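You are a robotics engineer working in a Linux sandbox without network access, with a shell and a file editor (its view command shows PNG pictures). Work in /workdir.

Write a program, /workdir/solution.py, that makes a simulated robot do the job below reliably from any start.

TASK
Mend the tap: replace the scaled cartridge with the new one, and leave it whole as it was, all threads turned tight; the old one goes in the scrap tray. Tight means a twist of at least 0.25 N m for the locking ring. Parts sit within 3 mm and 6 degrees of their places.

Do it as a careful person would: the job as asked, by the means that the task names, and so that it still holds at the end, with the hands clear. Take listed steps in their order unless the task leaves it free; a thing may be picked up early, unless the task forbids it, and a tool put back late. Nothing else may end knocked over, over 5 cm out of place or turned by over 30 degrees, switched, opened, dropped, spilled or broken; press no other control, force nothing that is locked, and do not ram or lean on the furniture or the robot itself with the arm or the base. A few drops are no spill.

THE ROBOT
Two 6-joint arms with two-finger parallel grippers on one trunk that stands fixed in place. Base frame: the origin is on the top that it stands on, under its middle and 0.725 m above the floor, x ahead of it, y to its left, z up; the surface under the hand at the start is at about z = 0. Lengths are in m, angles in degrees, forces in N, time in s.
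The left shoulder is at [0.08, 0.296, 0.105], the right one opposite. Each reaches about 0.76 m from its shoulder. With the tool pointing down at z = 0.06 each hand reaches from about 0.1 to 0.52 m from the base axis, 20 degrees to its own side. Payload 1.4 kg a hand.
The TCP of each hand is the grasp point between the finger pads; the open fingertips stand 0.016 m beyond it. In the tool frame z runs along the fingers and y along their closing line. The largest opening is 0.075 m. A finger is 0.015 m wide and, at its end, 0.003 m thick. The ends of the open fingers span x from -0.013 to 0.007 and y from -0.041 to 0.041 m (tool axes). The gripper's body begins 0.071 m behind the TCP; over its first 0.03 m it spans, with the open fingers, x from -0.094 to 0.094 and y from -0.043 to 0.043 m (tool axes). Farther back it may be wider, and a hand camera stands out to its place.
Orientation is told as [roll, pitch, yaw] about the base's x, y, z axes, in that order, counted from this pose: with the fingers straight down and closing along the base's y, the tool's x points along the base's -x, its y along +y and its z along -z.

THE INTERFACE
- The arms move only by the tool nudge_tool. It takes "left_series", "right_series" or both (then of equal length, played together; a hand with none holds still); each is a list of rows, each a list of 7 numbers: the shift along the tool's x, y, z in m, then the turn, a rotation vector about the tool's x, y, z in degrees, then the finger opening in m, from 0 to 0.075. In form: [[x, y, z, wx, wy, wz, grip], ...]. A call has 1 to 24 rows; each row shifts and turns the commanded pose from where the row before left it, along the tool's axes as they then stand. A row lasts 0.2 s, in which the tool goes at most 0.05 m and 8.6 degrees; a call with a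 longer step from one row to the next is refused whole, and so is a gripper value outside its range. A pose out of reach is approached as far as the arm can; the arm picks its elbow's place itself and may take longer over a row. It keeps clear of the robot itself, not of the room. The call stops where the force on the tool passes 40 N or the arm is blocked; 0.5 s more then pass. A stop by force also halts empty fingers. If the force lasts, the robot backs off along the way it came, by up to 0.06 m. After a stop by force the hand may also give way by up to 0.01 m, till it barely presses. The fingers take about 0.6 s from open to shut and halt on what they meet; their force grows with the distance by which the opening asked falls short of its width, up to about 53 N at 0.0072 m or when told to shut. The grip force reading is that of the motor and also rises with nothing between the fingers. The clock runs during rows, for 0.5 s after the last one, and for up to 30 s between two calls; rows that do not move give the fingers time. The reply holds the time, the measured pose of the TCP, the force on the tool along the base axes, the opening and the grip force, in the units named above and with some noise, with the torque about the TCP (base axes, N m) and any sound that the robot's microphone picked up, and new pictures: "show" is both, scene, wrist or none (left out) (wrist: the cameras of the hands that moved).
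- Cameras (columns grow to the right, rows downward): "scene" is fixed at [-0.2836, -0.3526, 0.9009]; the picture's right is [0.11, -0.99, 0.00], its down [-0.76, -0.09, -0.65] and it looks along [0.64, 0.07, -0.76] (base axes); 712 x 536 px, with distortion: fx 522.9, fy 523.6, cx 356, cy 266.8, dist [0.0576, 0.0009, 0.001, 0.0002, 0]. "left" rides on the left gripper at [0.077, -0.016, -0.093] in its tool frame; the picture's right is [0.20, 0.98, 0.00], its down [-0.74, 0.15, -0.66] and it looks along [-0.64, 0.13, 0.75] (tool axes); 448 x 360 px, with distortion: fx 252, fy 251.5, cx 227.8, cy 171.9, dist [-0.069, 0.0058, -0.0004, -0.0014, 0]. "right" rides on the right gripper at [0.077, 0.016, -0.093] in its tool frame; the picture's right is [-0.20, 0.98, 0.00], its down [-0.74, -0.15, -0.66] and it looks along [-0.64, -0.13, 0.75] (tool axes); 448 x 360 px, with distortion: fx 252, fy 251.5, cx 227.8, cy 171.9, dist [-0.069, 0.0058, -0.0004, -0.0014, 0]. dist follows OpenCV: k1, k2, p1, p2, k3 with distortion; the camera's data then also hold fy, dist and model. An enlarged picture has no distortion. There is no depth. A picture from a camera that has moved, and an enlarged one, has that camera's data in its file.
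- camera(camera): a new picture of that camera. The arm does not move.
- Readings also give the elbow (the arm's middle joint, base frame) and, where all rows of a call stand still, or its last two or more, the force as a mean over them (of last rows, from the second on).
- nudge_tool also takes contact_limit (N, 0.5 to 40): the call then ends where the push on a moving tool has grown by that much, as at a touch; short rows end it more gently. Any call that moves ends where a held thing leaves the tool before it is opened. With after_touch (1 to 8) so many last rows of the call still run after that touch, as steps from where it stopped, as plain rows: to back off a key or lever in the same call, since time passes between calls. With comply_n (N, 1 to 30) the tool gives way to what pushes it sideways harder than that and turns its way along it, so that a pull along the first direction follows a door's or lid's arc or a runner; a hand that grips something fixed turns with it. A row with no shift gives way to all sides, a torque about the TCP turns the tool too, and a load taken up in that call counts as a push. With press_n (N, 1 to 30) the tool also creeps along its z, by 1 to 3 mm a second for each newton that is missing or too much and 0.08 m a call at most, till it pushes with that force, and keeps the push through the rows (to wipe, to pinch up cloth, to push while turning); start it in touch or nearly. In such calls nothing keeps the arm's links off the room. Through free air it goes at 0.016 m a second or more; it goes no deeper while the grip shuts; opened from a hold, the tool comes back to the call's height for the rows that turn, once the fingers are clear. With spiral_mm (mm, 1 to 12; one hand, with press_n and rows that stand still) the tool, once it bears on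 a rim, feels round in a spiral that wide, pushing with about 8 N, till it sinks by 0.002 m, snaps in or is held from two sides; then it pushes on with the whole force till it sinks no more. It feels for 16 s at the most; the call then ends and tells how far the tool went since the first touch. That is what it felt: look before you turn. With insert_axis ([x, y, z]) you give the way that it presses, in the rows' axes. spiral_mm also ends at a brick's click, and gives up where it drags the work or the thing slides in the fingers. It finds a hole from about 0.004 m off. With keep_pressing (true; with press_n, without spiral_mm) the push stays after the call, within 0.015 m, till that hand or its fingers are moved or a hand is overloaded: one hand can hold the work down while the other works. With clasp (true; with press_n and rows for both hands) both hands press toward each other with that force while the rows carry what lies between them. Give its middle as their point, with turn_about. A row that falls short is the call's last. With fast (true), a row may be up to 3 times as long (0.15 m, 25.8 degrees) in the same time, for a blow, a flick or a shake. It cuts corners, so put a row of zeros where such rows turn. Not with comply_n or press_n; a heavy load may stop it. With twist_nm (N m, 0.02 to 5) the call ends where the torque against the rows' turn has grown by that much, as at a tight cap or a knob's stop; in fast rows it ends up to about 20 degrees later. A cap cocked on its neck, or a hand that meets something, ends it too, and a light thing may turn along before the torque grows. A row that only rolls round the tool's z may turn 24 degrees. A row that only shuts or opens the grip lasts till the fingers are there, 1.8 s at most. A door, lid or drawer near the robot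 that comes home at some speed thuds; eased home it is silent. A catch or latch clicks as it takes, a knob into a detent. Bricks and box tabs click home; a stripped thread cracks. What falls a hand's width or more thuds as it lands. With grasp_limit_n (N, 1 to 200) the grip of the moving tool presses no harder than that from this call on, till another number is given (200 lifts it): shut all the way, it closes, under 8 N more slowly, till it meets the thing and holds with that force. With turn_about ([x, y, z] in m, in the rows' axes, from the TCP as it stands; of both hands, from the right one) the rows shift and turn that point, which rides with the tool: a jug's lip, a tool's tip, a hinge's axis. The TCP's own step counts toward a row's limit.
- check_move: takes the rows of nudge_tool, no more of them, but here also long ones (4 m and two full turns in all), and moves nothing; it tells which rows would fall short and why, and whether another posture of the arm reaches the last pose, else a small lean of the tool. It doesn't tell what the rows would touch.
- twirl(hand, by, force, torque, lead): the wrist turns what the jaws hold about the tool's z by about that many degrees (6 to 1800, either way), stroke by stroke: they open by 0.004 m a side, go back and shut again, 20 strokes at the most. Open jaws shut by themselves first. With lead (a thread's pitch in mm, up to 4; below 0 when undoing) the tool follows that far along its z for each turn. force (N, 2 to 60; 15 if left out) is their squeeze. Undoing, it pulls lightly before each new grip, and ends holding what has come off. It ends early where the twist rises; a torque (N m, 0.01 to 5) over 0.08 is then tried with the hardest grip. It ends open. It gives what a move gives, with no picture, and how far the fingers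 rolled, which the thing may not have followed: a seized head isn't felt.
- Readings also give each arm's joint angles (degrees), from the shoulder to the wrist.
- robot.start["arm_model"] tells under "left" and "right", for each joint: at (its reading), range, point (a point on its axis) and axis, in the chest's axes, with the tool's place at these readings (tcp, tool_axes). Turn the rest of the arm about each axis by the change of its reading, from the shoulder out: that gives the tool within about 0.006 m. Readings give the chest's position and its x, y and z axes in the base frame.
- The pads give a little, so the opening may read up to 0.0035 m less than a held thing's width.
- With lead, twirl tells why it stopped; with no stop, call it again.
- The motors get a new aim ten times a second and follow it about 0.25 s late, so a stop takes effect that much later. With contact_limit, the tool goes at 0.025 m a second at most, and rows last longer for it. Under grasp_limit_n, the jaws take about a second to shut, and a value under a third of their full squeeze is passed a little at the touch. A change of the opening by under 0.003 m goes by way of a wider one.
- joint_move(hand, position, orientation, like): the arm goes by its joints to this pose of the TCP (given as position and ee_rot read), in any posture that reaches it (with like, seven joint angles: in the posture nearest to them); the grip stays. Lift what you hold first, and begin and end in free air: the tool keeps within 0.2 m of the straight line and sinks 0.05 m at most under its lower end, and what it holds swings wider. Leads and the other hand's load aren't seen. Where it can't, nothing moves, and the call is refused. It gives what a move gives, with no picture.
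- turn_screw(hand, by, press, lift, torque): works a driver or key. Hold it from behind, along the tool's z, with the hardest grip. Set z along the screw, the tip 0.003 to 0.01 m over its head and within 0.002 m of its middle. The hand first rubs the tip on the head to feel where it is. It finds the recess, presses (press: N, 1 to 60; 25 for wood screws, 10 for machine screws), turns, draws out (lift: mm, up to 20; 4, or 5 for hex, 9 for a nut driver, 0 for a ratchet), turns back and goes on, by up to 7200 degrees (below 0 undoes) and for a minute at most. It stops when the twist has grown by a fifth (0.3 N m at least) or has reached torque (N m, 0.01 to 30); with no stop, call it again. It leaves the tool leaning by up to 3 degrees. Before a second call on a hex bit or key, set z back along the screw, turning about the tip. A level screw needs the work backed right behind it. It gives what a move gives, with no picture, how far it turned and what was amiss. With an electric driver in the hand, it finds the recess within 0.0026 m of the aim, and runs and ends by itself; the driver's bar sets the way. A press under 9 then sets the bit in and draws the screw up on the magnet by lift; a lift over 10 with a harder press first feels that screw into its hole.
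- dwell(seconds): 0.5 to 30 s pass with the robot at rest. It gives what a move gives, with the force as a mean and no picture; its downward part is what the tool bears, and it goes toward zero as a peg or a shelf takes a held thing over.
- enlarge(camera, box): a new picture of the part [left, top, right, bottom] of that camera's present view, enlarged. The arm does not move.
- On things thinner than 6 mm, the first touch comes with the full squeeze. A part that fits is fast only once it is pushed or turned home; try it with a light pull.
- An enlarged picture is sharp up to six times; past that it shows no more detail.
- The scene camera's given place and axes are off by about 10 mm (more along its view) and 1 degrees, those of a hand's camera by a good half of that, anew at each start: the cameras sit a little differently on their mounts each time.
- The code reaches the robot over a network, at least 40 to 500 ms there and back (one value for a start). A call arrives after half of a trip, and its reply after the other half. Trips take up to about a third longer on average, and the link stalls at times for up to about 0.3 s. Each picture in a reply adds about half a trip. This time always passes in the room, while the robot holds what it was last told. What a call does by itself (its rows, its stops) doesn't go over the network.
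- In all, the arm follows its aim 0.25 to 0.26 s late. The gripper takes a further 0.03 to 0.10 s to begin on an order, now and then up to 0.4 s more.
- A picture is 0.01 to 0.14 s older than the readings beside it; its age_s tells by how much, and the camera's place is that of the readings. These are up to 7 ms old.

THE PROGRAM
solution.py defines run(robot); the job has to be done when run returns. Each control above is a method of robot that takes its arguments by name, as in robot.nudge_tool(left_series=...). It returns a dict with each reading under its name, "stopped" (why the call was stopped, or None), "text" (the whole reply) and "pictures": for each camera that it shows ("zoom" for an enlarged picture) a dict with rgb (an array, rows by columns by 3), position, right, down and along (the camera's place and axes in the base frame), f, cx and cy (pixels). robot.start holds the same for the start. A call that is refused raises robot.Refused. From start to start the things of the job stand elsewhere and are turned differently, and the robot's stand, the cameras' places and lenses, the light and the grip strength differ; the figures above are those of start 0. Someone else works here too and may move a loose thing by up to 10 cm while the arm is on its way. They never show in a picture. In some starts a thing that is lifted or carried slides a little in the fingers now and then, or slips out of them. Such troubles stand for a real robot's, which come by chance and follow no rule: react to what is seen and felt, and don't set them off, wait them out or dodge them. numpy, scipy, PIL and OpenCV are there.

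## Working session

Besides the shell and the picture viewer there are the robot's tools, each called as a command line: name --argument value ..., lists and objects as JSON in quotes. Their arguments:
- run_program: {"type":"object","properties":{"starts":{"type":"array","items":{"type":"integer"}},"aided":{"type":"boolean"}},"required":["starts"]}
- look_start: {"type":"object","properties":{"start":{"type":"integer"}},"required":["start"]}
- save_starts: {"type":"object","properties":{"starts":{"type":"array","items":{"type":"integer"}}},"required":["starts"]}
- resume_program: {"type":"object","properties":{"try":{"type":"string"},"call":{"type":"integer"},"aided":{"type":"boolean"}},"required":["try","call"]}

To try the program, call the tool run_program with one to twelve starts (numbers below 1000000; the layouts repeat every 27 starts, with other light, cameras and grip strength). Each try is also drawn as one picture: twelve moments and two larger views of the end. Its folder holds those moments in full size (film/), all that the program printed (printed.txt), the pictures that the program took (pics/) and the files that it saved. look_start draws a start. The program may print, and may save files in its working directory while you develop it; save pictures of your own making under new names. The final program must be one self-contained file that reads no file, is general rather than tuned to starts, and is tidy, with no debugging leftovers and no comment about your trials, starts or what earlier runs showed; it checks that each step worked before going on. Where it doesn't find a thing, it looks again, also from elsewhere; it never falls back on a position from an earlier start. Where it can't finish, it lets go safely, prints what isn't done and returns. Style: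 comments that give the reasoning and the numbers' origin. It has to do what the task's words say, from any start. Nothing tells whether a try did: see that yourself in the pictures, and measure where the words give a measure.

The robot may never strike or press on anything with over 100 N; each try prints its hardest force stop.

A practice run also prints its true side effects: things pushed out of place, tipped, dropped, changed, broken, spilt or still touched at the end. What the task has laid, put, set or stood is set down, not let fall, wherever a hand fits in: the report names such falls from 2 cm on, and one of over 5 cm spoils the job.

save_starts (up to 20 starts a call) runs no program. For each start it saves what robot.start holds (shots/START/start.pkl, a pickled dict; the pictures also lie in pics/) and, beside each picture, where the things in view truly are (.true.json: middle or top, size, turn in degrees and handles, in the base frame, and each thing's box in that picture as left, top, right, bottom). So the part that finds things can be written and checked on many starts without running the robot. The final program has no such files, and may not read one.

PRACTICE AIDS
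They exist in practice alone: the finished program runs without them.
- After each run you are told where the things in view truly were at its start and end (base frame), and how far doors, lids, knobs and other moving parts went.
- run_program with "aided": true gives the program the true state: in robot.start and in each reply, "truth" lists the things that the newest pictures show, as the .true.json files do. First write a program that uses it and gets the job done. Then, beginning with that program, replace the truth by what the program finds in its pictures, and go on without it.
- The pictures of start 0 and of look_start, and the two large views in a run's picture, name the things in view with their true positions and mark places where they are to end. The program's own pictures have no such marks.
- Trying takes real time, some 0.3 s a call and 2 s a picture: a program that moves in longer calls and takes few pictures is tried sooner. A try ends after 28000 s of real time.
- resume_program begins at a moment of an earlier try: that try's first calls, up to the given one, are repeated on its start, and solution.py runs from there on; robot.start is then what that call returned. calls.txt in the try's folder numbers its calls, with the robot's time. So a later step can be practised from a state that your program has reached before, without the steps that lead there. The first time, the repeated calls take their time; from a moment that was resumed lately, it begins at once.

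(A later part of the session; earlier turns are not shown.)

View /tmp/m.png

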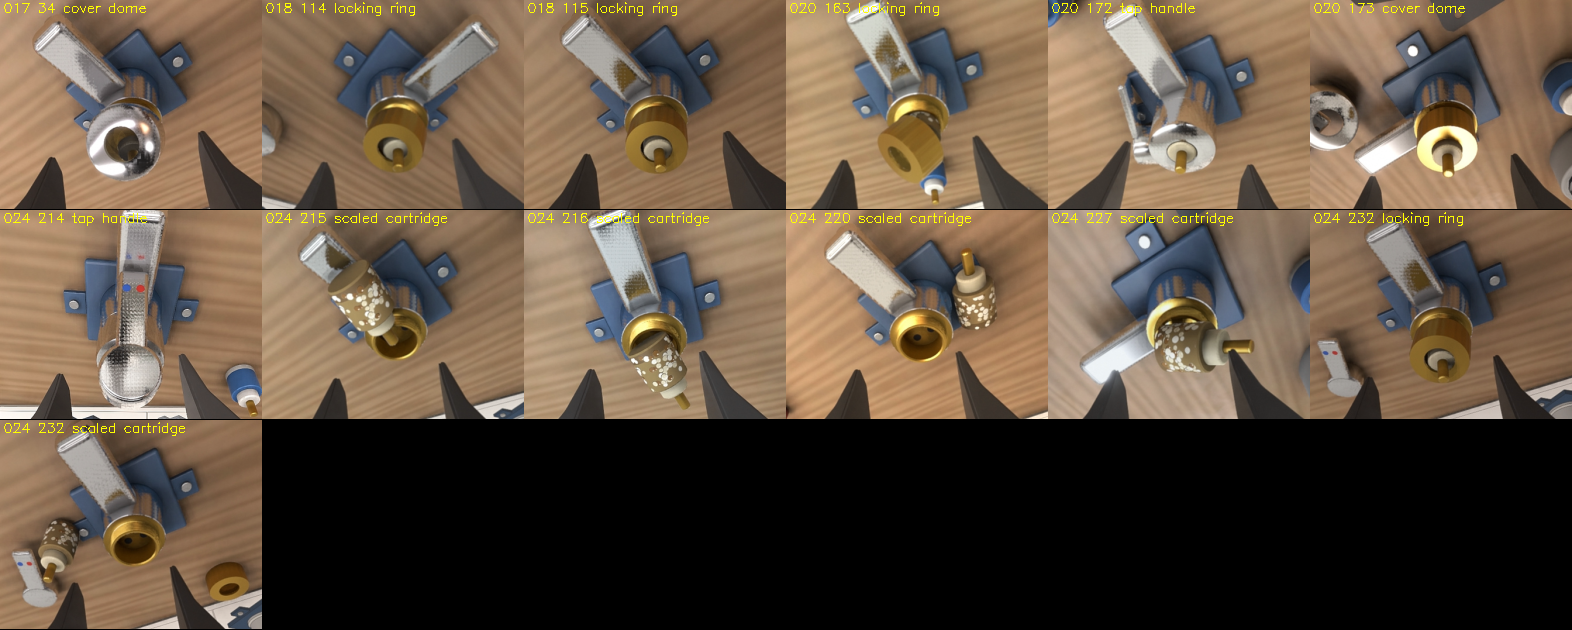

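```bash
cd /workdir; wc -l dev/s*.py; cat dev/build.sh; ls dev | head -100; cat dev/s1_base.py
```

```text
  238 dev/s1_base.py
  531 dev/s2_fit.py
  297 dev/s3_arm.py
  736 dev/s4_job.py
   13 dev/sk.py
   23 dev/slips.py
   12 dev/snap.py
 1850 total
#!/bin/bash
cd /workdir; cat dev/s1_base.py dev/s2_fit.py dev/s3_arm.py dev/s4_job.py > solution.py
[ "$1" = final ] || cat dev/hook.py >> solution.py
python3 -m py_compile solution.py && rm -rf __pycache__ && wc -l solution.py
build.sh
e1.py
e2.py
e3.py
e4.py
e5.py
e6.py
e7.py
e8.py
ed.py
end.py
ex.py
finger.pkl
fl.sh
hcases.pkl
hook.py
kin.py
layouts.py
leaf.py
lg.sh
lib.py
loose.pkl
loose0.pkl
loose1.pkl
loose_f.pkl
mont.py
mv.py
new_false0.pkl
new_false1.pkl
new_true0.pkl
new_true1.pkl
old
old15
old16
old17
old18
old20
old22
ontap.pkl
pcases.pkl
s1_base.py
s2_fit.py
s3_arm.py
s4_job.py
sk.py
sl.sh
slips.py
snap.py
state9.pkl
t1.py
t2.py
t3.py
t4.py
t5.py
t6.py
t7.py
t8.py
test.off
tr.py
u1.py
u10.py
u11.py
u12.py
u13.py
u14.py
u15.py
u16.py
u17.py
u18.py
u19.py
u2.py
u20.py
u21.py
u22.py
u23.py
u3.py
u38.py
u39.py
u4.py
u42.py
u43.py
u44.py
u45.py
u46.py
u47.py
u48.py
u49.py
u5.py
u6.py
u7.py
u8.py
u9.py
vis.py
vw.py
wide.pkl
"""Mend a mixer tap: strip it, scrap the scaled cartridge, fit the new one and rebuild it.

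The order is the leaflet's: handle, cover dome, locking ring and cartridge come off, and go
back the other way round. The arm nearest to the tap does the work; the other one only
passes on what the first cannot reach.

The arm's readings are wrong by millimetres and degrees, but they are steady. So nothing is
aimed by them alone: a hand's camera measures both the held part and its seat, and the hand
moves by the difference. Poses are 4 x 4 matrices in the base frame, lengths are in metres
and angles in degrees. The sizes of the parts were measured from enlarged pictures.
"""
from collections import Counter
from contextlib import suppress
from copy import copy
from itertools import islice, product

import cv2
import numpy as np
from numpy.linalg import inv as inverse
from scipy import ndimage
from scipy.spatial.transform import Rotation

MM = 0.001
UP = np.array([0.0, 0.0, 1.0])
HANGING = np.diag([-1.0, 1.0, -1.0])  # the tool's axes at roll = pitch = yaw = 0


class Trouble(Exception):
    """A step has gone wrong."""


# ---------------------------------------------------------------------------- geometry

def frame(axes=np.eye(3), at=(0, 0, 0)):
    pose = np.eye(4)
    pose[:3, :3], pose[:3, 3] = axes, at
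    return pose


def shift(x=0.0, y=0.0, z=0.0):
    return frame(at=(x, y, z))


def turn(x=0.0, y=0.0, z=0.0):
    """The pose of a turn by this rotation vector."""
    return frame(Rotation.from_rotvec([x, y, z], degrees=True).as_matrix())


def about(point, turned):
    """The same turn, made about a point."""
    return shift(*point) @ turned @ shift(*-point)


def apply(pose, points):
    return np.asarray(points) @ pose[:3, :3].T + pose[:3, 3]


def place(pose):
    return pose[:3, 3]


def angles(pose):
    """The rotation vector of a pose."""
    return Rotation.from_matrix(pose[:3, :3]).as_rotvec(degrees=True)


def length(vector):
    return np.linalg.norm(vector, axis=-1)


def unit(vector):
    return vector / length(vector)[..., None]


def apart(a, b):
    """The distance between points as seen from above."""
    return length(np.asarray(a)[..., :2] - np.asarray(b)[..., :2])


def heading(vector):
    return np.degrees(np.arctan2(vector[1], vector[0]))


def tilt(pose):
    return np.degrees(np.arccos(np.clip(pose[2, 2], -1, 1)))


def upright(pose):
    """The same pose, stood straight on the table."""
    return shift(*place(pose)[:2]) @ turn(z=heading(pose[:3, 0]))


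def compass(count):
    """Level unit vectors, evenly spread."""
    angle = np.arange(count) * 2 * np.pi / count
    return np.stack([np.cos(angle), np.sin(angle), 0 * angle], 1)


def lattice(spans, cell):
    """Offsets that fill a box of these half sizes."""
    steps = [np.arange(-round(span / cell), round(span / cell) + 1) * cell for span in spans]
    return np.stack(np.meshgrid(*steps, indexing="ij"), -1).reshape(-1, 3)


def grid(centre, half, cell, z=0.0):
    """A square of points on a level plane: x grows with the row and y with the column."""
    steps = np.arange(-round(half / cell), round(half / cell) + 1) * cell
    return np.stack(np.meshgrid(centre[0] + steps, centre[1] + steps, [z], indexing="ij"), -1)[:, :, 0]


# ---------------------------------------------------------------------------- pictures

def sample(image, pixels):
    pixels = pixels.astype(np.float32)
    return cv2.remap(image, pixels[..., 0], pixels[..., 1], cv2.INTER_LINEAR, borderMode=cv2.BORDER_REPLICATE)


class View:
    """A picture with the pose and the lens of its camera."""

    def __init__(self, picture, wood=None):
        self.rgb = picture["rgb"].astype(np.float32)
        self.size = np.array(self.rgb.shape[1::-1])
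        self.focal = np.array([picture["f"], picture.get("fy", picture["f"])])
        self.centre = np.array([picture["cx"], picture["cy"]])
        self.dist = np.array(picture.get("dist", np.zeros(5)), float)
        axes = np.array([picture["right"], picture["down"], picture["along"]]).T
        self.pose = frame(Rotation.from_matrix(axes).as_matrix(), picture["position"])
        self.hidden = np.zeros(self.rgb.shape[:2], np.uint8)
        # Logarithms of red and blue over green do not change with brightness, and a colour
        # cast only adds to them. Taking off the table's own values removes the cast.
        red, green, blue = np.moveaxis(cv2.GaussianBlur(self.rgb, (0, 0), 0.7) + 4, -1, 0)
        tint = np.stack([np.log(red / green), np.log(blue / green)], -1)
        self.wood = self.wood_tint(tint) if wood is None else wood
        self.tint = tint - self.wood
        self.fields = {}

    @staticmethod
    def wood_tint(tint):
        """The table's tint: the warmest that covers much of the picture.

        Under a neutral light it is (0.23, -0.27), and the floor's is paler. A cast, of up to 0.2, adds
        to one value what it takes from the other; the tray and the brass lie far off that line.
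        """
        near = tint[np.abs(tint.sum(-1) + 0.04) < 0.17]
        warmth = near[:, 0] - near[:, 1]
        return np.median(near[warmth > np.percentile(warmth, 95) - 0.15], 0)

    @property
    def eye(self):
        return place(self.pose)

    def pixels(self, points):
        local = apply(inverse(self.pose), points)
        flat = local[..., :2] / np.maximum(local[..., 2:], 1e-3)
        if self.dist.any():
            (x, y), (k1, k2, p1, p2, k3) = np.moveaxis(flat, -1, 0), self.dist
            r2 = np.minimum(x * x + y * y, 4)  # far outside the picture the lens model folds back
            k = 1 + r2 * (k1 + r2 * (k2 + r2 * k3))
            flat = np.stack([x * k + 2 * p1 * x * y + p2 * (r2 + 2 * x * x),
                             y * k + p1 * (r2 + 2 * y * y) + 2 * p2 * x * y], -1)
        return flat * self.focal + self.centre

    def scale(self, point):
        """Pixels per metre at a point."""
        return self.focal[0] / max(apply(inverse(self.pose), point)[2], 0.02)

    def shows(self, pixels, margin=0):
        inside = np.all((pixels >= margin) & (pixels <= self.size - 1 - margin), -1)
        column, row = np.moveaxis(np.clip(pixels, 0, self.size - 1).round().astype(int), -1, 0)
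        return inside & (self.hidden[row, column] == 0)

    def hull(self, points):
        return cv2.convexHull(np.clip(self.pixels(points), -9999, 9999).round().astype(np.int32))

    def hide(self, points):
        """Rule out what lies within the outline of these points, and a millimetre round it."""
        outline = self.hull(points)
        cv2.fillPoly(self.hidden, [outline], 1)
        cv2.polylines(self.hidden, [outline], True, 1, int(2 * MM * self.scale(points.mean(0))) + 3)

    def colour(self, name):
        """How surely, from 0 to 1, each pixel has this colour.

        Against the table's, the tint of the plate is (-0.48, 0.53), of the new cartridge
        (-0.62, 0.64), of white or grey (-0.23, 0.27), of the tray (0.75, 0.1) and of brass
        (0, -0.6). Each ramp lies between its colour and the nearest other one.
        """
        u, v = np.moveaxis(self.tint, -1, 0)
        ramp = {"wood": lambda: (0.17 - np.hypot(u, v - 0.02)) / 0.05,
                "blue": lambda: ((v - u) / 2 - 0.38) / 0.07,
                "red": lambda: np.minimum(u - 0.17, v + 0.15) / 0.08,
                "brass": lambda: (-0.2 - v) / 0.1,
                "ground": lambda: np.maximum(self.colour("wood"), self.colour("red"))}[name]()
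        return np.clip(ramp, 0, 1).astype(np.float32)

    def from_above(self, image, points):
        """The values of an image at a grid of points; 0 where the picture does not show them."""
        pixels = self.pixels(points)
        return sample(image, pixels) * self.shows(pixels)

    def ground_is(self, colour, spot, radius):
        """Whether the ground round a spot has this colour, as far as the picture shows it."""
        cells = grid(spot, radius, 0.003, spot[2])
        seen = self.shows(self.pixels(cells)) & (apart(cells, spot) < radius)
        return seen.sum() < 30 or self.from_above(self.colour(colour), cells)[seen].mean() > 0.8

    def contrast(self, kind):
        """An image that rises where an edge of this kind is crossed outward."""
        red, green, blue = np.moveaxis(self.rgb, -1, 0)
        return {"blue": lambda: red - blue,
                "not blue": lambda: blue - red,
                "red": lambda: (green + blue) / 2 - red,
                "brass": lambda: blue - (red + green) / 2,
                "ground": lambda: 40 * self.colour("ground"),
                "dark": lambda: self.rgb.mean(2),
                "bright": lambda: -self.rgb.mean(2),
                "any": lambda: self.rgb / np.float32(3 ** 0.5)}[kind]()

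    def edge_field(self, kind, blur):
        """Vectors of about unit length that cross the edges of this kind, smeared over some pixels.

        Edges of either sense have their angle doubled, which makes both senses alike. Wood and
        noise, with slopes of under 3 grey levels a pixel, hardly count.
        """
        if (kind, blur) not in self.fields:
            image = np.atleast_3d(self.contrast(kind))
            dx, dy = (ndimage.gaussian_filter(image, (1, 1, 0), order=order) for order in ((0, 1, 0), (1, 0, 0)))
            power = (dx * dx + dy * dy).sum(2) + 3 ** 2
            if kind == "any":
                field = np.dstack([(dx * dx - dy * dy).sum(2) / power, 2 * (dx * dy).sum(2) / power])
            else:
                field = np.dstack([dx, dy]) / np.sqrt(power)[..., None]
            field[self.hidden > 0] = 0
            field = cv2.GaussianBlur(field, (0, 0), blur) * np.float32(np.hypot(1, blur / 1.5))
            field[[0, -1]] = field[:, [0, -1]] = 0  # so that it is zero outside the picture too
            self.fields[kind, blur] = field
        return self.fields[kind, blur]
```

```bash
cd /workdir; cat dev/s2_fit.py
```

```text
# ---------------------------------------------------------------------------- outlines
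# An outline is a function of the camera's place, in the thing's own frame, and gives a list
# of Edges. Its sizes are in millimetres.

class Edges:
    """Points on an edge, with the edge's direction and its outward side at each."""

    def __init__(self, points, along, outward, kind, seen=True):
        self.points, self.kind = points, kind
        self.along = np.broadcast_to(along, points.shape)
        self.outward = np.broadcast_to(outward, points.shape)
        self.seen = np.broadcast_to(seen, len(points)).copy()


def corner(eye, points, out, face, kind, bevel=0.0, sharp=False):
    """Where an upright wall meets a level face that looks up (1) or down (-1).

    A sharp corner shows if either of the two is in sight. Any other one shows only against
    the background, where the rays graze it.
    """
    along, diagonal = np.cross(UP, out), out + face * UP
    rays = eye - points + bevel * diagonal
    normals = unit(np.cross(rays, along))
    normals *= np.sign((normals * diagonal).sum(1))[:, None]
    wall, lid = (rays * out).sum(1) > 0, rays[:, 2] * face > 0
    return Edges(eye - rays + bevel * normals, along, normals, kind, wall | lid if sharp else wall ^ lid)


def side(eye, start, end, low, high, bevel, kind, count):
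    """The upper and the lower edge of a slab's side, which runs anticlockwise from start to end."""
    points = np.linspace([*start, 0], [*end, 0], count + 2)[1:-1]
    out = np.cross(unit(points[-1] - points[0]), UP)
    return [corner(eye, points + UP * z, out, face, kind, bevel) for z, face in ((low, -1), (high, 1))]


def rim(eye, radius, z, face, kind, count, bevel=0.0, sharp=False, at=(0, 0)):
    """The upper (1) or lower (-1) rim of an upright cylinder."""
    out = compass(count)
    return corner(eye, out * radius + [*at, z], out, face, kind, bevel, sharp)


def circle(eye, radius, z, face, kind, count, at=(0, 0)):
    """A circle on a level face: a hole, a dot or the foot of a neck."""
    out = compass(count)
    return Edges(out * radius + [*at, z], np.cross(UP, out), out, kind, (eye[2] - z) * face > 0)


def flanks(eye, radius, low, high, kind, count):
    """The two straight edges of an upright cylinder."""
    distance = length(eye[:2])
    angle = np.arctan2(eye[1], eye[0]) + np.arccos(min(1, radius / distance)) * np.repeat([-1, 1], count)
    out = np.stack([np.cos(angle), np.sin(angle), 0 * angle], 1)
    heights = np.tile(np.linspace(low, high, count), 2)
    return Edges(out * radius + np.outer(heights, UP), UP, out, kind, distance > radius)


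def behind_post(edges, eye, radius, low, high):
    """Mark as unseen what an upright cylinder on the axis hides."""
    for edge in edges:
        points, ray = edge.points, eye - edge.points
        span = np.sort((np.array([low, high]) - points[:, 2:]) / (ray[:, 2:] + 1e-9), 1)
        first, last = np.maximum(span[:, 0], 0), np.minimum(span[:, 1], 1)
        nearest = -(points[:, :2] * ray[:, :2]).sum(1) / (length(ray[:, :2]) ** 2 + 1e-9)
        gap = length((points + np.clip(nearest, first, last)[:, None] * ray)[:, :2])
        edge.seen &= (first >= last) | (gap > radius)
    return edges


def behind_box(edges, eye, low, high):
    """Mark as unseen what a box with these corners hides."""
    for edge in edges:
        span = np.sort((np.array([low, high])[:, None] - edge.points) / (eye - edge.points + 1e-9), 0)
        edge.seen &= np.maximum(span[0].max(1), 0) >= np.minimum(span[1].min(1), 1)
    return edges


def placed(outline, eye, pose):
    """The edges of a thing that has this pose on another."""
    axes, at = pose[:3, :3], place(pose) / MM
    return [Edges(edge.points @ axes.T + at, edge.along @ axes.T, edge.outward @ axes.T, edge.kind, edge.seen)
            for edge in outline((eye - at) @ axes)]


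def stem_outline(eye):
    return [flanks(eye, 4.42, 48, 63, "any", 6), rim(eye, 4.42, 65.8, 1, "any", 16, 2.5)]


def neck_outline(eye):
    neck = [rim(eye, 12, 46, 1, "bright", 32, 1.1), flanks(eye, 12, 41, 44, "bright", 2)]
    return behind_post(neck, eye, 5.5, 46.1, 67) + behind_post(stem_outline(eye), eye, 11.5, 36, 45.5)


def cartridge_outline(eye, body, collar, foot):
    edges = [rim(eye, 17.5, foot, -1, body, 48), flanks(eye, 17.5, 9, 33, body, 10),
             rim(eye, 17.5, 35.4, 1, body, 48, 1.1), circle(eye, 12, 35.4, 1, collar, 32)]
    behind_post(behind_post(edges, eye, 11.9, 35.5, 47), eye, 5.5, 46, 67)
    return edges + behind_post(neck_outline(eye), eye, 17.5, 0, 35)


def new_cartridge_outline(eye):
    return cartridge_outline(eye, "blue", "not blue", 7.35)  # the blue begins over a white foot


def old_cartridge_outline(eye):
    return cartridge_outline(eye, "any", "bright", 0)


def bore_outline(eye, radius, depth):
    """A cup as seen from below: its bore, and through that the hole in its top."""
    hole = circle(eye, 13, depth, -1, "any", 32)
    hole.seen &= apart(hole.points + (eye - hole.points) * depth / (depth - eye[2] + 1e-9), (0, 0)) < radius - 1
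    return [circle(eye, radius, 0, -1, "any", 40), hole]


def ring_outline(eye):
    return [rim(eye, 25, 26, 1, "any", 64, sharp=True), rim(eye, 25, 0, -1, "any", 64, sharp=True),
            flanks(eye, 25, 2, 23, "any", 6), circle(eye, 13, 26, 1, "any", 40), *bore_outline(eye, 22.65, 23.4)]


def dome_outline(eye):
    return [rim(eye, 28.5, 33.15, 1, "any", 64, 4.15), rim(eye, 28.5, 0, -1, "any", 64, sharp=True),
            flanks(eye, 28.5, 2, 29, "any", 6), circle(eye, 13, 35.4, 1, "any", 40), *bore_outline(eye, 25.9, 32)]


LEVER = (-13, -79, 16), (13, -14, 26)  # the corners of a box round the handle's lever


def handle_outline(eye):
    """The hub with its bore, the lever along -y, and the blue and the red dot on it."""
    hub = [rim(eye, 21.35, 24.8, 1, "any", 64, 1.5), rim(eye, 22, 0, -1, "any", 32, sharp=True),
           circle(eye, 6.7, 0, -1, "any", 24)]
    if abs(eye[2] - 13) < 0.4 * length(eye):  # the flanks mirror the table, but from the side little else shows
        hub.append(flanks(eye, 22, 2, 23, "any", 12))
    edges = behind_box(hub, eye, *LEVER)
    corners = [(-10.8, -26), (-10.8, -77.85), (10.8, -77.85), (10.8, -26)]
    for start, end, count in zip(corners, corners[1:], (14, 6, 14)):
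        edges += behind_post(side(eye, start, end, 17.3, 25.5, 3, "any", count), eye, 22, 0, 25)
    return edges + [circle(eye, 3, 25.9, 1, kind, 16, (x, -62.85)) for x, kind in ((5, "blue"), (-5, "red"))]


def handle_closeup(eye):
    """The handle with the faint lines that show from above: the foot, the flanks and the borders of its flat top.

    Close up, the bare outline can settle on these, and the handle then seems up to 13 mm farther than it is.
    """
    hub = [rim(eye, 22, 0, -1, "any", 32, sharp=True), flanks(eye, 22, 2, 23, "any", 10)]
    top = [Edges(np.linspace([x, -28, 25.6], [x, -73, 25.6], 10), [0, 1, 0], [np.sign(x), 0, 0], "any")
           for x in (-8.2, 8.2)]
    faint = behind_box(hub, eye, *LEVER) + top + [circle(eye, 19.2, 26, 1, "any", 48)]
    return handle_outline(eye) + (faint if eye[2] > 0.55 * length(eye) else [])


def plate_outline(eye):
    """The blue plate, its two lugs along x and their bolts, as far as the tap's body leaves them in view."""
    edges = []
    for sign in (1, -1):
        for start, end, top, count in (((45, -45), (45, -14), 6, 10), ((45, 14), (45, 45), 6, 10),
                                       ((45, 45), (-45, 45), 6, 30), ((49, -12.15), (67.45, -12.15), 3.8, 7),
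                                       ((67.45, -12.15), (67.45, 12.15), 3.8, 8), ((67.45, 12.15), (49, 12.15), 3.8, 7)):
            edges += side(eye, sign * np.array(start), sign * np.array(end), 0, top, 1.3, "blue", count)
        edges.append(rim(eye, 4.5, 6.8, 1, "bright", 12, at=(sign * 57.3, 0)))
    behind_box(edges, eye, (-43, -43, 0), (43, 43, 6))
    behind_box(edges, eye, (-19, -103, 18), (19, 0, 54))  # the spout
    return behind_post(edges, eye, 32, 0, 62)


# One finger, going round from its inner root over the tip to its outer root; y counts from the pad.
FINGER = np.array([[-26.2, 0.4, -10.5], [-5.1, -0.1, 13.4], [5.6, 0.2, 14.2],
                   [6.5, 2.6, 13.9], [6.6, 7.5, -13.5], [6.7, 19.9, -43.6]])


def fingers_outline(eye, opening):
    edges = []
    for sign in (-1, 1):
        corners = (FINGER + [0, opening / MM / 2, 0]) * [1, sign, 1]
        for start, end, count in zip(corners, corners[1:], (14, 5, 2, 10, 10)):
            points, along = np.linspace(start, end, count + 2)[1:-1], unit(end - start)
            edges.append(Edges(points, along, unit(-sign * np.cross(points - eye, along)), "dark"))
    return edges


def finger_points(opening):
    """The corners of the two fingers up to their roots, in the tool's frame."""
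    corners = np.vstack([FINGER, [[7, 35, -70], [-40, 0, -45]]]) * MM + [0, opening / 2, 0]
    return corners, corners * [1, -1, 1]


# The gripper's body, as the robot's description gives it, in points too close for the stem to pass between.
BODY = np.array([[x, y, z] for x in np.linspace(-0.094, 0.094, 21) for y in np.linspace(-0.043, 0.043, 10)
                 for z in (-0.071, -0.086, -0.101) if z == -0.071 or abs(x) == 0.094 or abs(y) == 0.043])


def hand_points(opening):
    """Points on the fingers and on the gripper's body, in the tool's frame."""
    fingers = finger_points(opening)
    midway = [(corners + np.roll(corners, 1, 0))[[1, 4, 5]] / 2 for corners in fingers]
    return np.vstack([*fingers, *midway, BODY])


# ---------------------------------------------------------------------------- fitting

def project(view, outline, pose):
    """For each kind of edge: its points that are in sight, their pixels and their outward normals."""
    edges = outline(apply(inverse(pose), view.eye) / MM)
    for kind in sorted({edge.kind for edge in edges if edge.seen.any()}):
        points, along, outward = (MM * np.concatenate([getattr(edge, name)[edge.seen] for edge in edges
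                                                       if edge.kind == kind])
                                  for name in ("points", "along", "outward"))
        pixels, ahead, outside = (view.pixels(apply(pose, points + 0.1 * step)) for step in (0, along, outward))
        normals = unit(ahead - pixels + 1e-9)[:, ::-1] * [1, -1]
        yield kind, points, pixels, normals * np.sign((normals * (outside - pixels)).sum(1))[:, None]


def nearest_rise(image, pixels, normals, reach):
    """How far along each normal the image rises most, near ones preferred, and how steeply."""
    steps = np.arange(-np.ceil(reach) - 4, np.ceil(reach) + 5)
    lines = pixels[:, None] + steps[None, :, None] * normals[:, None]
    across = (normals[:, ::-1] * [1, -1])[:, None]
    profile = sum(sample(image, lines + k * across) for k in (-1.5, 0, 1.5)) / 3
    slope = ndimage.gaussian_filter1d(profile, 1.0, axis=1, order=1)
    if slope.ndim == 3:
        slope = length(slope)
    worth = slope * np.exp(-0.5 * (steps / (1.2 * reach)) ** 2) * (np.abs(steps) <= reach)
    worth *= slope >= ndimage.maximum_filter1d(slope, 3, axis=1)
    line, best = np.arange(len(pixels)), np.clip(np.argmax(worth, 1), 1, len(steps) - 2)
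    before, peak, after = (slope[line, best + k] for k in (-1, 0, 1))
    between = np.clip(0.5 * (before - after) / np.minimum(before - 2 * peak + after, -1e-6), -1, 1)
    return steps[best] + between, worth[line, best]


def slide(view, outline, pose, offsets, cell):
    """How well an outline matches the picture at each of these offsets."""
    blur = max(1, round(0.6 * cell * view.scale(place(pose))))
    score, count = np.zeros(len(offsets)), 0
    for kind, points, pixels, normals in project(view, outline, pose):
        if kind == "any":
            x, y = normals.T
            normals = np.stack([x * x - y * y, 2 * x * y], 1)
        field = sample(view.edge_field(kind, blur), view.pixels(apply(pose, points) + offsets[:, None]))
        score += np.minimum((field * normals).sum(2), 1).sum(1)
        count += len(points)
    return score / np.sqrt(count + 1)


def fit(view, outline, guess, play, reach=0.005, pivot=None):
    """Move an outline onto the edges in a picture.

    play is how far the guess may be off along and about the axes of the pivot (its own, if
    none is given). Returns the pose, and which share and number of the points in sight lie
    on an edge of the picture.
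    """
    pivot = guess if pivot is None else pivot
    play, change = np.array(play, float), np.zeros(6)
    scale = view.scale(place(guess))

    def posed(change):
        step = change * play
        return pivot @ shift(*step[:3]) @ turn(*step[3:]) @ inverse(pivot) @ guess

    def misses(change):
        return ((view.pixels(apply(posed(change), points)) - targets) * normals).sum(1)

    for search in np.clip(np.geomspace(reach, 0.0007, 6) * scale, 1.5, 60):
        found = []
        for kind, points, pixels, normals in project(view, outline, posed(change)):
            offset, slope = nearest_rise(view.contrast(kind), pixels, normals, search)
            # The cameras' grain gives slopes of up to 1.5 grey levels a pixel.
            weight = np.clip((slope - 1.5) / 3, 0, 1)
            keep = view.shows(pixels, 3)
            found.append([item[keep] for item in (points, pixels + offset[:, None] * normals, normals, weight)])
        points, targets, normals, weights = (np.concatenate(item) for item in zip(*found))
        if len(points) < 12:
            return guess, 0.0, 0
        for tolerance in np.maximum(0.5, search * np.array([0.6, 0.6, 0.25, 0.25, 0.25])):
            miss = misses(change)
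            slopes = np.stack([(misses(change + 1e-3 * axis) - miss) / 1e-3 for axis in np.eye(6)], 1)
            # Wrong edges fade out; neighbouring points err alike, so four count as one.
            weight = weights / (1 + (miss / tolerance) ** 2) ** 2 / tolerance ** 2 / 4
            change -= np.linalg.solve(slopes.T @ (weight[:, None] * slopes) + np.eye(6),
                                      slopes.T @ (weight * miss) + change)
    matched = (np.abs(misses(change)) < max(0.7, 0.0003 * scale)) & (weights > 0)
    return posed(change), matched.mean(), matched.sum()


def merit(result):
    """Of two fits the better one has the larger share of its points on edges, and more of them."""
    _, share, count = result
    return share ** 2 * count


def seek(view, outline, guesses, spans, play, axes=np.eye(4), cell=0.002):
    """Slide each guess through a box with these axes, fit from the best places, and return the best fit."""
    offsets = lattice(spans, cell) @ axes[:3, :3].T
    scores, fits = np.array([slide(view, outline, guess, offsets, cell) for guess in guesses]), []
    while len(fits) < 6 and np.isfinite(scores).any():  # mirror images in the chrome make false optima
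        which, where = np.unravel_index(np.argmax(scores), scores.shape)
        scores[which, length(offsets - offsets[where]) < 1.5 * cell] = -np.inf
        pose = shift(*offsets[where]) @ guesses[which]
        fits.append(fit(view, outline, pose, play, 1.5 * cell, frame(axes[:3, :3], place(pose))))
    return max(fits, key=merit)


# ---------------------------------------------------------------------------- the parts

def around(pose, radius, height):
    """Points on a cylinder that stands at this pose."""
    foot = compass(24) * radius
    return apply(pose, np.vstack([foot, foot + UP * height]))


def swing(hold):
    """The angle from the fingers to the held part's axis; 0 when it is held from straight above."""
    return np.copysign(180 - tilt(hold), hold[0, 2])


def endwise(hold):
    """Whether the fingers close on the part's foot and top, and not on its sides."""
    return abs(hold[1, 2]) > 0.7


class Part:
    """A part of the tap. Its frame is at the middle of its foot; sizes are given in millimetres.

    posts: upright cylinders (y, radius, low, high) that together hold it, the gripped one first.
    grip: the TCP's height over the foot, such that the fingertips, 16 mm lower, stay clear of
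    the table, the spout and the thread. seat: the foot's height on the tap. entry: the foot's height
    where the part begins to be guided. falls: the tilts at which it can lie when toppled.
    covers: cylinders (radius, low, high) that hide or confuse its edges when it is on the tap.
    closeup: the outline for when it is at or between the fingers, if that is another one.
    """

    def __init__(self, name, outline, posts, grip, seat, entry, falls, covers, closeup=None):
        self.name, self.outline, self.closeup = name, outline, closeup or outline
        self.falls, self.covers = falls, covers
        self.grip, self.seat, self.entry = grip * MM, seat * MM, entry * MM
        self.blocks = [around(shift(0, y, low), radius, high - low) for y, radius, low, high in np.array(posts) * MM]
        self.points, self.middle = np.vstack(self.blocks), self.blocks[0].mean(0)
        self.radius, self.height = posts[0][1] * MM, self.points[:, 2].max()

    def width(self, hold):
        return self.height if endwise(hold) else 2 * self.radius

    def seated_outline(self, eye):
        edges = self.outline(eye)
        for cover in self.covers:
            behind_post(edges, eye, *cover)
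        return edges

    def resting(self, turned, spot):
        """The pose in which the part, turned so, rests on the table with its middle over a spot."""
        lowest = apply(turned, self.points)[:, 2].min()
        return shift(*spot - [*apply(turned, self.middle)[:2], lowest]) @ turned

    def turns(self, tilts):
        """The ways in which it can be turned at these tilts, as far as they look different."""
        if self is not HANDLE:
            return [turn(z=yaw) @ turn(y=angle) for angle in tilts for yaw in range(0, 360, 15 if angle % 180 else 360)]
        # On its side the handle rolls 8 degrees, until the lever's edge lies on the table too.
        return [turn(z=yaw) @ turn(y=angle) @ turn(z=8 * np.sin(np.radians(angle)))
                for angle in tilts for yaw in range(0, 360, 6)]


CARTRIDGE = dict(posts=[(0, 17.5, 0, 36), (0, 12, 36, 46), (0, 4.5, 46, 66)], grip=41, seat=42, entry=62,
                 falls=[90], covers=[(22, -50, 20)])
OLD = Part("scaled cartridge", old_cartridge_outline, **CARTRIDGE)
NEW = Part("new cartridge", new_cartridge_outline, **CARTRIDGE)
RING = Part("locking ring", ring_outline, [(0, 25, 0, 26)], grip=22, seat=53.8, entry=67,
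            falls=[90, 180], covers=[(12.5, 0, 34), (5.5, 0, 54)])
DOME = Part("cover dome", dome_outline, [(0, 28.5, 0, 36)], grip=24, seat=52.8, entry=82,
            falls=[90, 180], covers=[(29.5, -50, 1), (13.5, 0, 36), (5.5, 0, 56)])
HANDLE = Part("handle", handle_outline, [(0, 22, 0, 26)] + [(y, 14, 16, 26) for y in (-33, -50, -67)],
              grip=22, seat=89, entry=108, falls=[90, -90, 180], covers=[], closeup=handle_closeup)


def tap_outline(stack, doubtful=None):
    """The outline of the tap with parts on it at these poses; a doubtful one only hides."""
    def outline(eye):
        edges = plate_outline(eye)
        if DOME not in stack:
            edges.append(circle(eye, 28, 52, 1, "brass", 64))
            behind_post(edges, eye, 22, 53, 63)  # the thread
        for part, pose in stack.items():
            behind_post(edges, eye, part.radius / MM + 2, pose[2, 3] / MM, (pose[2, 3] + part.height) / MM + 2)
        if HANDLE in stack:
            behind_box(edges, eye, (-14, -81, 104), (14, 0, 117))
        # A feature high on the axis pins down the tilt far better than the flat plate does.
        top = HANDLE if HANDLE in stack else next(iter(stack), doubtful)
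        if top is not doubtful:
            shown = handle_outline if top is HANDLE else stem_outline if RING in stack else neck_outline
            edges += placed(shown, eye, stack[top])
        return edges
    return outline


# ---------------------------------------------------------------------------- searching

def peaks(score, spacing, least, count):
    """The cells of the highest local maxima."""
    cells = np.argwhere((score >= ndimage.maximum_filter(score, spacing)) & (score > least))
    return [tuple(cell) for cell in sorted(cells, key=lambda cell: -score[tuple(cell)])[:count]]


TABLE_CELL = 0.005
TABLE = grid((0.25, 0), 0.85, TABLE_CELL)  # all that the arms can reach


def blue_spots(view):
    """Places on the table with something blue. The leaflet's drawings have no wood round them."""
    blue, wood = (view.from_above(view.colour(name), TABLE + UP * 0.01) for name in ("blue", "wood"))
    blue, wood = ndimage.gaussian_filter(blue, 2.0), ndimage.uniform_filter(wood, 25)
    return [TABLE[cell] for cell in peaks(blue * (wood > 0.15), 9, 0.12, 5)]


def odd_spots(view):
    """Places with a small patch that is unlike the table or the tray round it."""
    ground = view.colour("ground")
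    odd, ground = (view.from_above(image, TABLE + UP * 0.02) for image in (1 - ground, ground))
    patch = ndimage.gaussian_filter(odd, 2.0) - ndimage.uniform_filter(odd, 19)
    return [TABLE[cell] for cell in peaks(patch * (ndimage.uniform_filter(ground, 19) > 0.4), 9, 0.1, 30)]


def guess_tap(view, near):
    """Where about this place the plate's shape best matches the blue; it may be half a turn off."""
    cell = 0.002
    area = grid(near, 0.16, cell, 0.005)
    image = view.from_above(view.colour("blue") - 0.5 * view.colour("wood"), area).astype(np.float32)
    spots = grid((0, 0), 0.084, cell).reshape(-1, 3)
    best = (-np.inf, None)
    for yaw in range(0, 360, 6):
        local = apply(turn(z=-yaw), spots) / MM
        x, y = np.abs(local[:, :2]).T
        outside = np.minimum(np.maximum(x - 45, y - 45), np.maximum(x - 67, y - 12))
        # Chrome mirrors both blue and wood, so what lies behind the tap tells nothing.
        marks = [Edges(local + UP * 5, UP, UP, "blue", outside < 14)]
        eye = apply(turn(z=-yaw), view.eye - near) / MM
        behind_box(behind_post(marks, eye, 29, 0, 110), eye, (-15, -100, 20), (15, 0, 116))
        pattern = (np.where(outside < 0, 1, -0.5) * marks[0].seen).reshape(-1, int(len(spots) ** 0.5))
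        score = cv2.matchTemplate(image, pattern.astype(np.float32), cv2.TM_CCORR) / np.abs(pattern).sum() ** 0.5
        row, column = np.array(np.unravel_index(np.argmax(score), score.shape)) + len(pattern) // 2
        if score.max() > best[0]:
            best = (score.max(), shift(*area[row, column, :2]) @ turn(z=yaw))
    return best[1]


def measure_tap(view, guess, stack):
    """Fit the whole tap to a rough guess. Returns its pose, or None if the picture does not bear it out."""
    fits = []
    for flip in (0, 180):  # the plate is alike both ways round: the handle decides
        guesses = [guess @ turn(z=flip + yaw) for yaw in (-8, 0, 8)]
        pose = seek(view, tap_outline(stack, HANDLE), guesses, (0.018, 0.018, 0), [0.012] * 3 + [3, 3, 6], cell=0.003)[0]
        fits.append(fit(view, tap_outline(stack), pose, [0.004] * 3 + [1.5] * 3, 0.004))
    support = [count - count * (1 / share - 1) if count else 0 for _, share, count in fits]  # hits less misses
    pose, share, count = fits[np.argmax(support)]
    return pose if share > 0.5 and count > 50 and np.ptp(support) > 20 else None


def has_colour(view, part, pose, least=0.25):
    """Tell the parts of like shape apart: only the ring is brass and only the new cartridge blue."""
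    inside = np.vstack([part.middle + (part.blocks[0] - part.middle) * size for size in (0.6, 0.85)])
    name, owner = ("blue", NEW) if part in (OLD, NEW) else ("brass", RING)
    share = sample(view.colour(name), view.pixels(apply(pose, inside))[None]).mean()
    return share > least if part is owner else share < 0.25


def edge_on(view, pose):
    """Whether neither end of a round part shows. It is then little more than two parallel lines."""
    return abs(unit(place(pose) - view.eye) @ pose[:3, 2]) < 0.27


def stands_out(view, part, pose, least):
    """Whether the table or the tray shows round at least this share of a part, but not all through it.

    Even chrome mirrors the table over less than two thirds of itself.
    """
    inside = np.zeros_like(view.hidden)
    for block in part.blocks:
        cv2.fillConvexPoly(inside, view.hull(apply(pose, block)), 1)
    distance, ground = ndimage.distance_transform_edt(1 - inside) / view.scale(place(pose)), view.colour("ground")
    beside = (distance > 0.001) & (distance < 0.005) & (view.hidden == 0)
    return beside.any() and ground[beside].mean() > least and ground[inside > 0].mean() < 0.7


# Shares of an outline that lie on edges. A part in plain view gets 0.6 to 0.95, but chrome
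# that mirrors the table as little as 0.35.
SURE, LIKELY = 0.47, 0.33


def measure_loose(view, part, spot, level):
    """Fit a part that stands or lies on the table near a spot. Returns its pose and its share on edges, or 0."""
    def on_ground(eye):  # what chrome mirrors can drown its edges, but it is seldom the table's colour
        edges = part.outline(eye)
        return edges + [Edges(edge.points, edge.along, edge.outward, "ground", edge.seen) for edge in edges]

    def best(tilts, outline=on_ground, slack=2.5):
        guesses = [part.resting(level @ turned, spot) for turned in part.turns(tilts)]
        span = 0.052 if part is HANDLE else 0.04  # the spot may be on the lever, or on a cartridge's neck
        pose = seek(view, outline, guesses, (span, span, 0), [0.008] * 3 + [slack, slack, 8], level, 0.004)[0]
        # The table's height, by the readings, is uncertain too: that moves the part along the line of sight.
        guesses = [shift(*unit(place(pose) - view.eye) * depth) @ pose for depth in (0, -0.008, 0.008, -0.016, 0.016)]
        return seek(view, part.outline, guesses, (0.002, 0.002, 0), [0.005] * 3 + [0.8 * slack] * 2 + [4], view.pose)

    found = best([0])
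    if found[1] < 0.8 or found[2] < 60:  # a good fit to a small piece of the outline proves little
        toppled = best(part.falls)
        found = toppled if merit(toppled) > 1.3 * merit(found) else found
    if part in (RING, DOME) and 0.2 < found[1] < 0.6:  # a cup may have come to rest on something
        leaning = max((best([angle], part.outline, 7) for angle in (26, 154)), key=merit)
        found = leaning if leaning[1] > 0.65 and merit(leaning) > 1.5 * merit(found) else found
    pose, share, count = found
    # The leaflet and the robot are full of parallel lines; a true part may be at the table's edge, though.
    ground = 0.85 if share < SURE else 0.72 if edge_on(view, pose) else 0.45
    if count <= 30 or not has_colour(view, part, pose) or not stands_out(view, part, pose, ground):
        return pose, 0.0
    # The size tells the distance to 15 mm; the table's height, by the readings, lies between -5 and 7.
    ray, foot = place(pose) - view.eye, apply(pose, part.points)[:, 2].min()
    return shift(*ray / ray[2] * (np.clip(foot, -0.005, 0.007) - foot)) @ pose, share


def measure_tray(view):
    """The middle of the largest red patch with wood beside it, and which share of the tray that is."""
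    area = TABLE + UP * 0.015
    red, wood = (view.from_above(view.colour(name), area) > 0.5 for name in ("red", "wood"))
    beside_wood = ndimage.uniform_filter(wood * 1.0, 9) > 0.3
    labels, count = ndimage.label(ndimage.binary_propagation(red & beside_wood, mask=ndimage.binary_closing(red)))
    if not count:
        return None, 0.0
    patch = area[labels == 1 + np.argmax(np.bincount(labels.ravel())[1:])][:, :2].astype(np.float32)
    middle, _, _ = cv2.minAreaRect(patch)
    return np.array([*middle, 0.0]), cv2.contourArea(cv2.convexHull(patch)) / (0.13 * 0.11)
```

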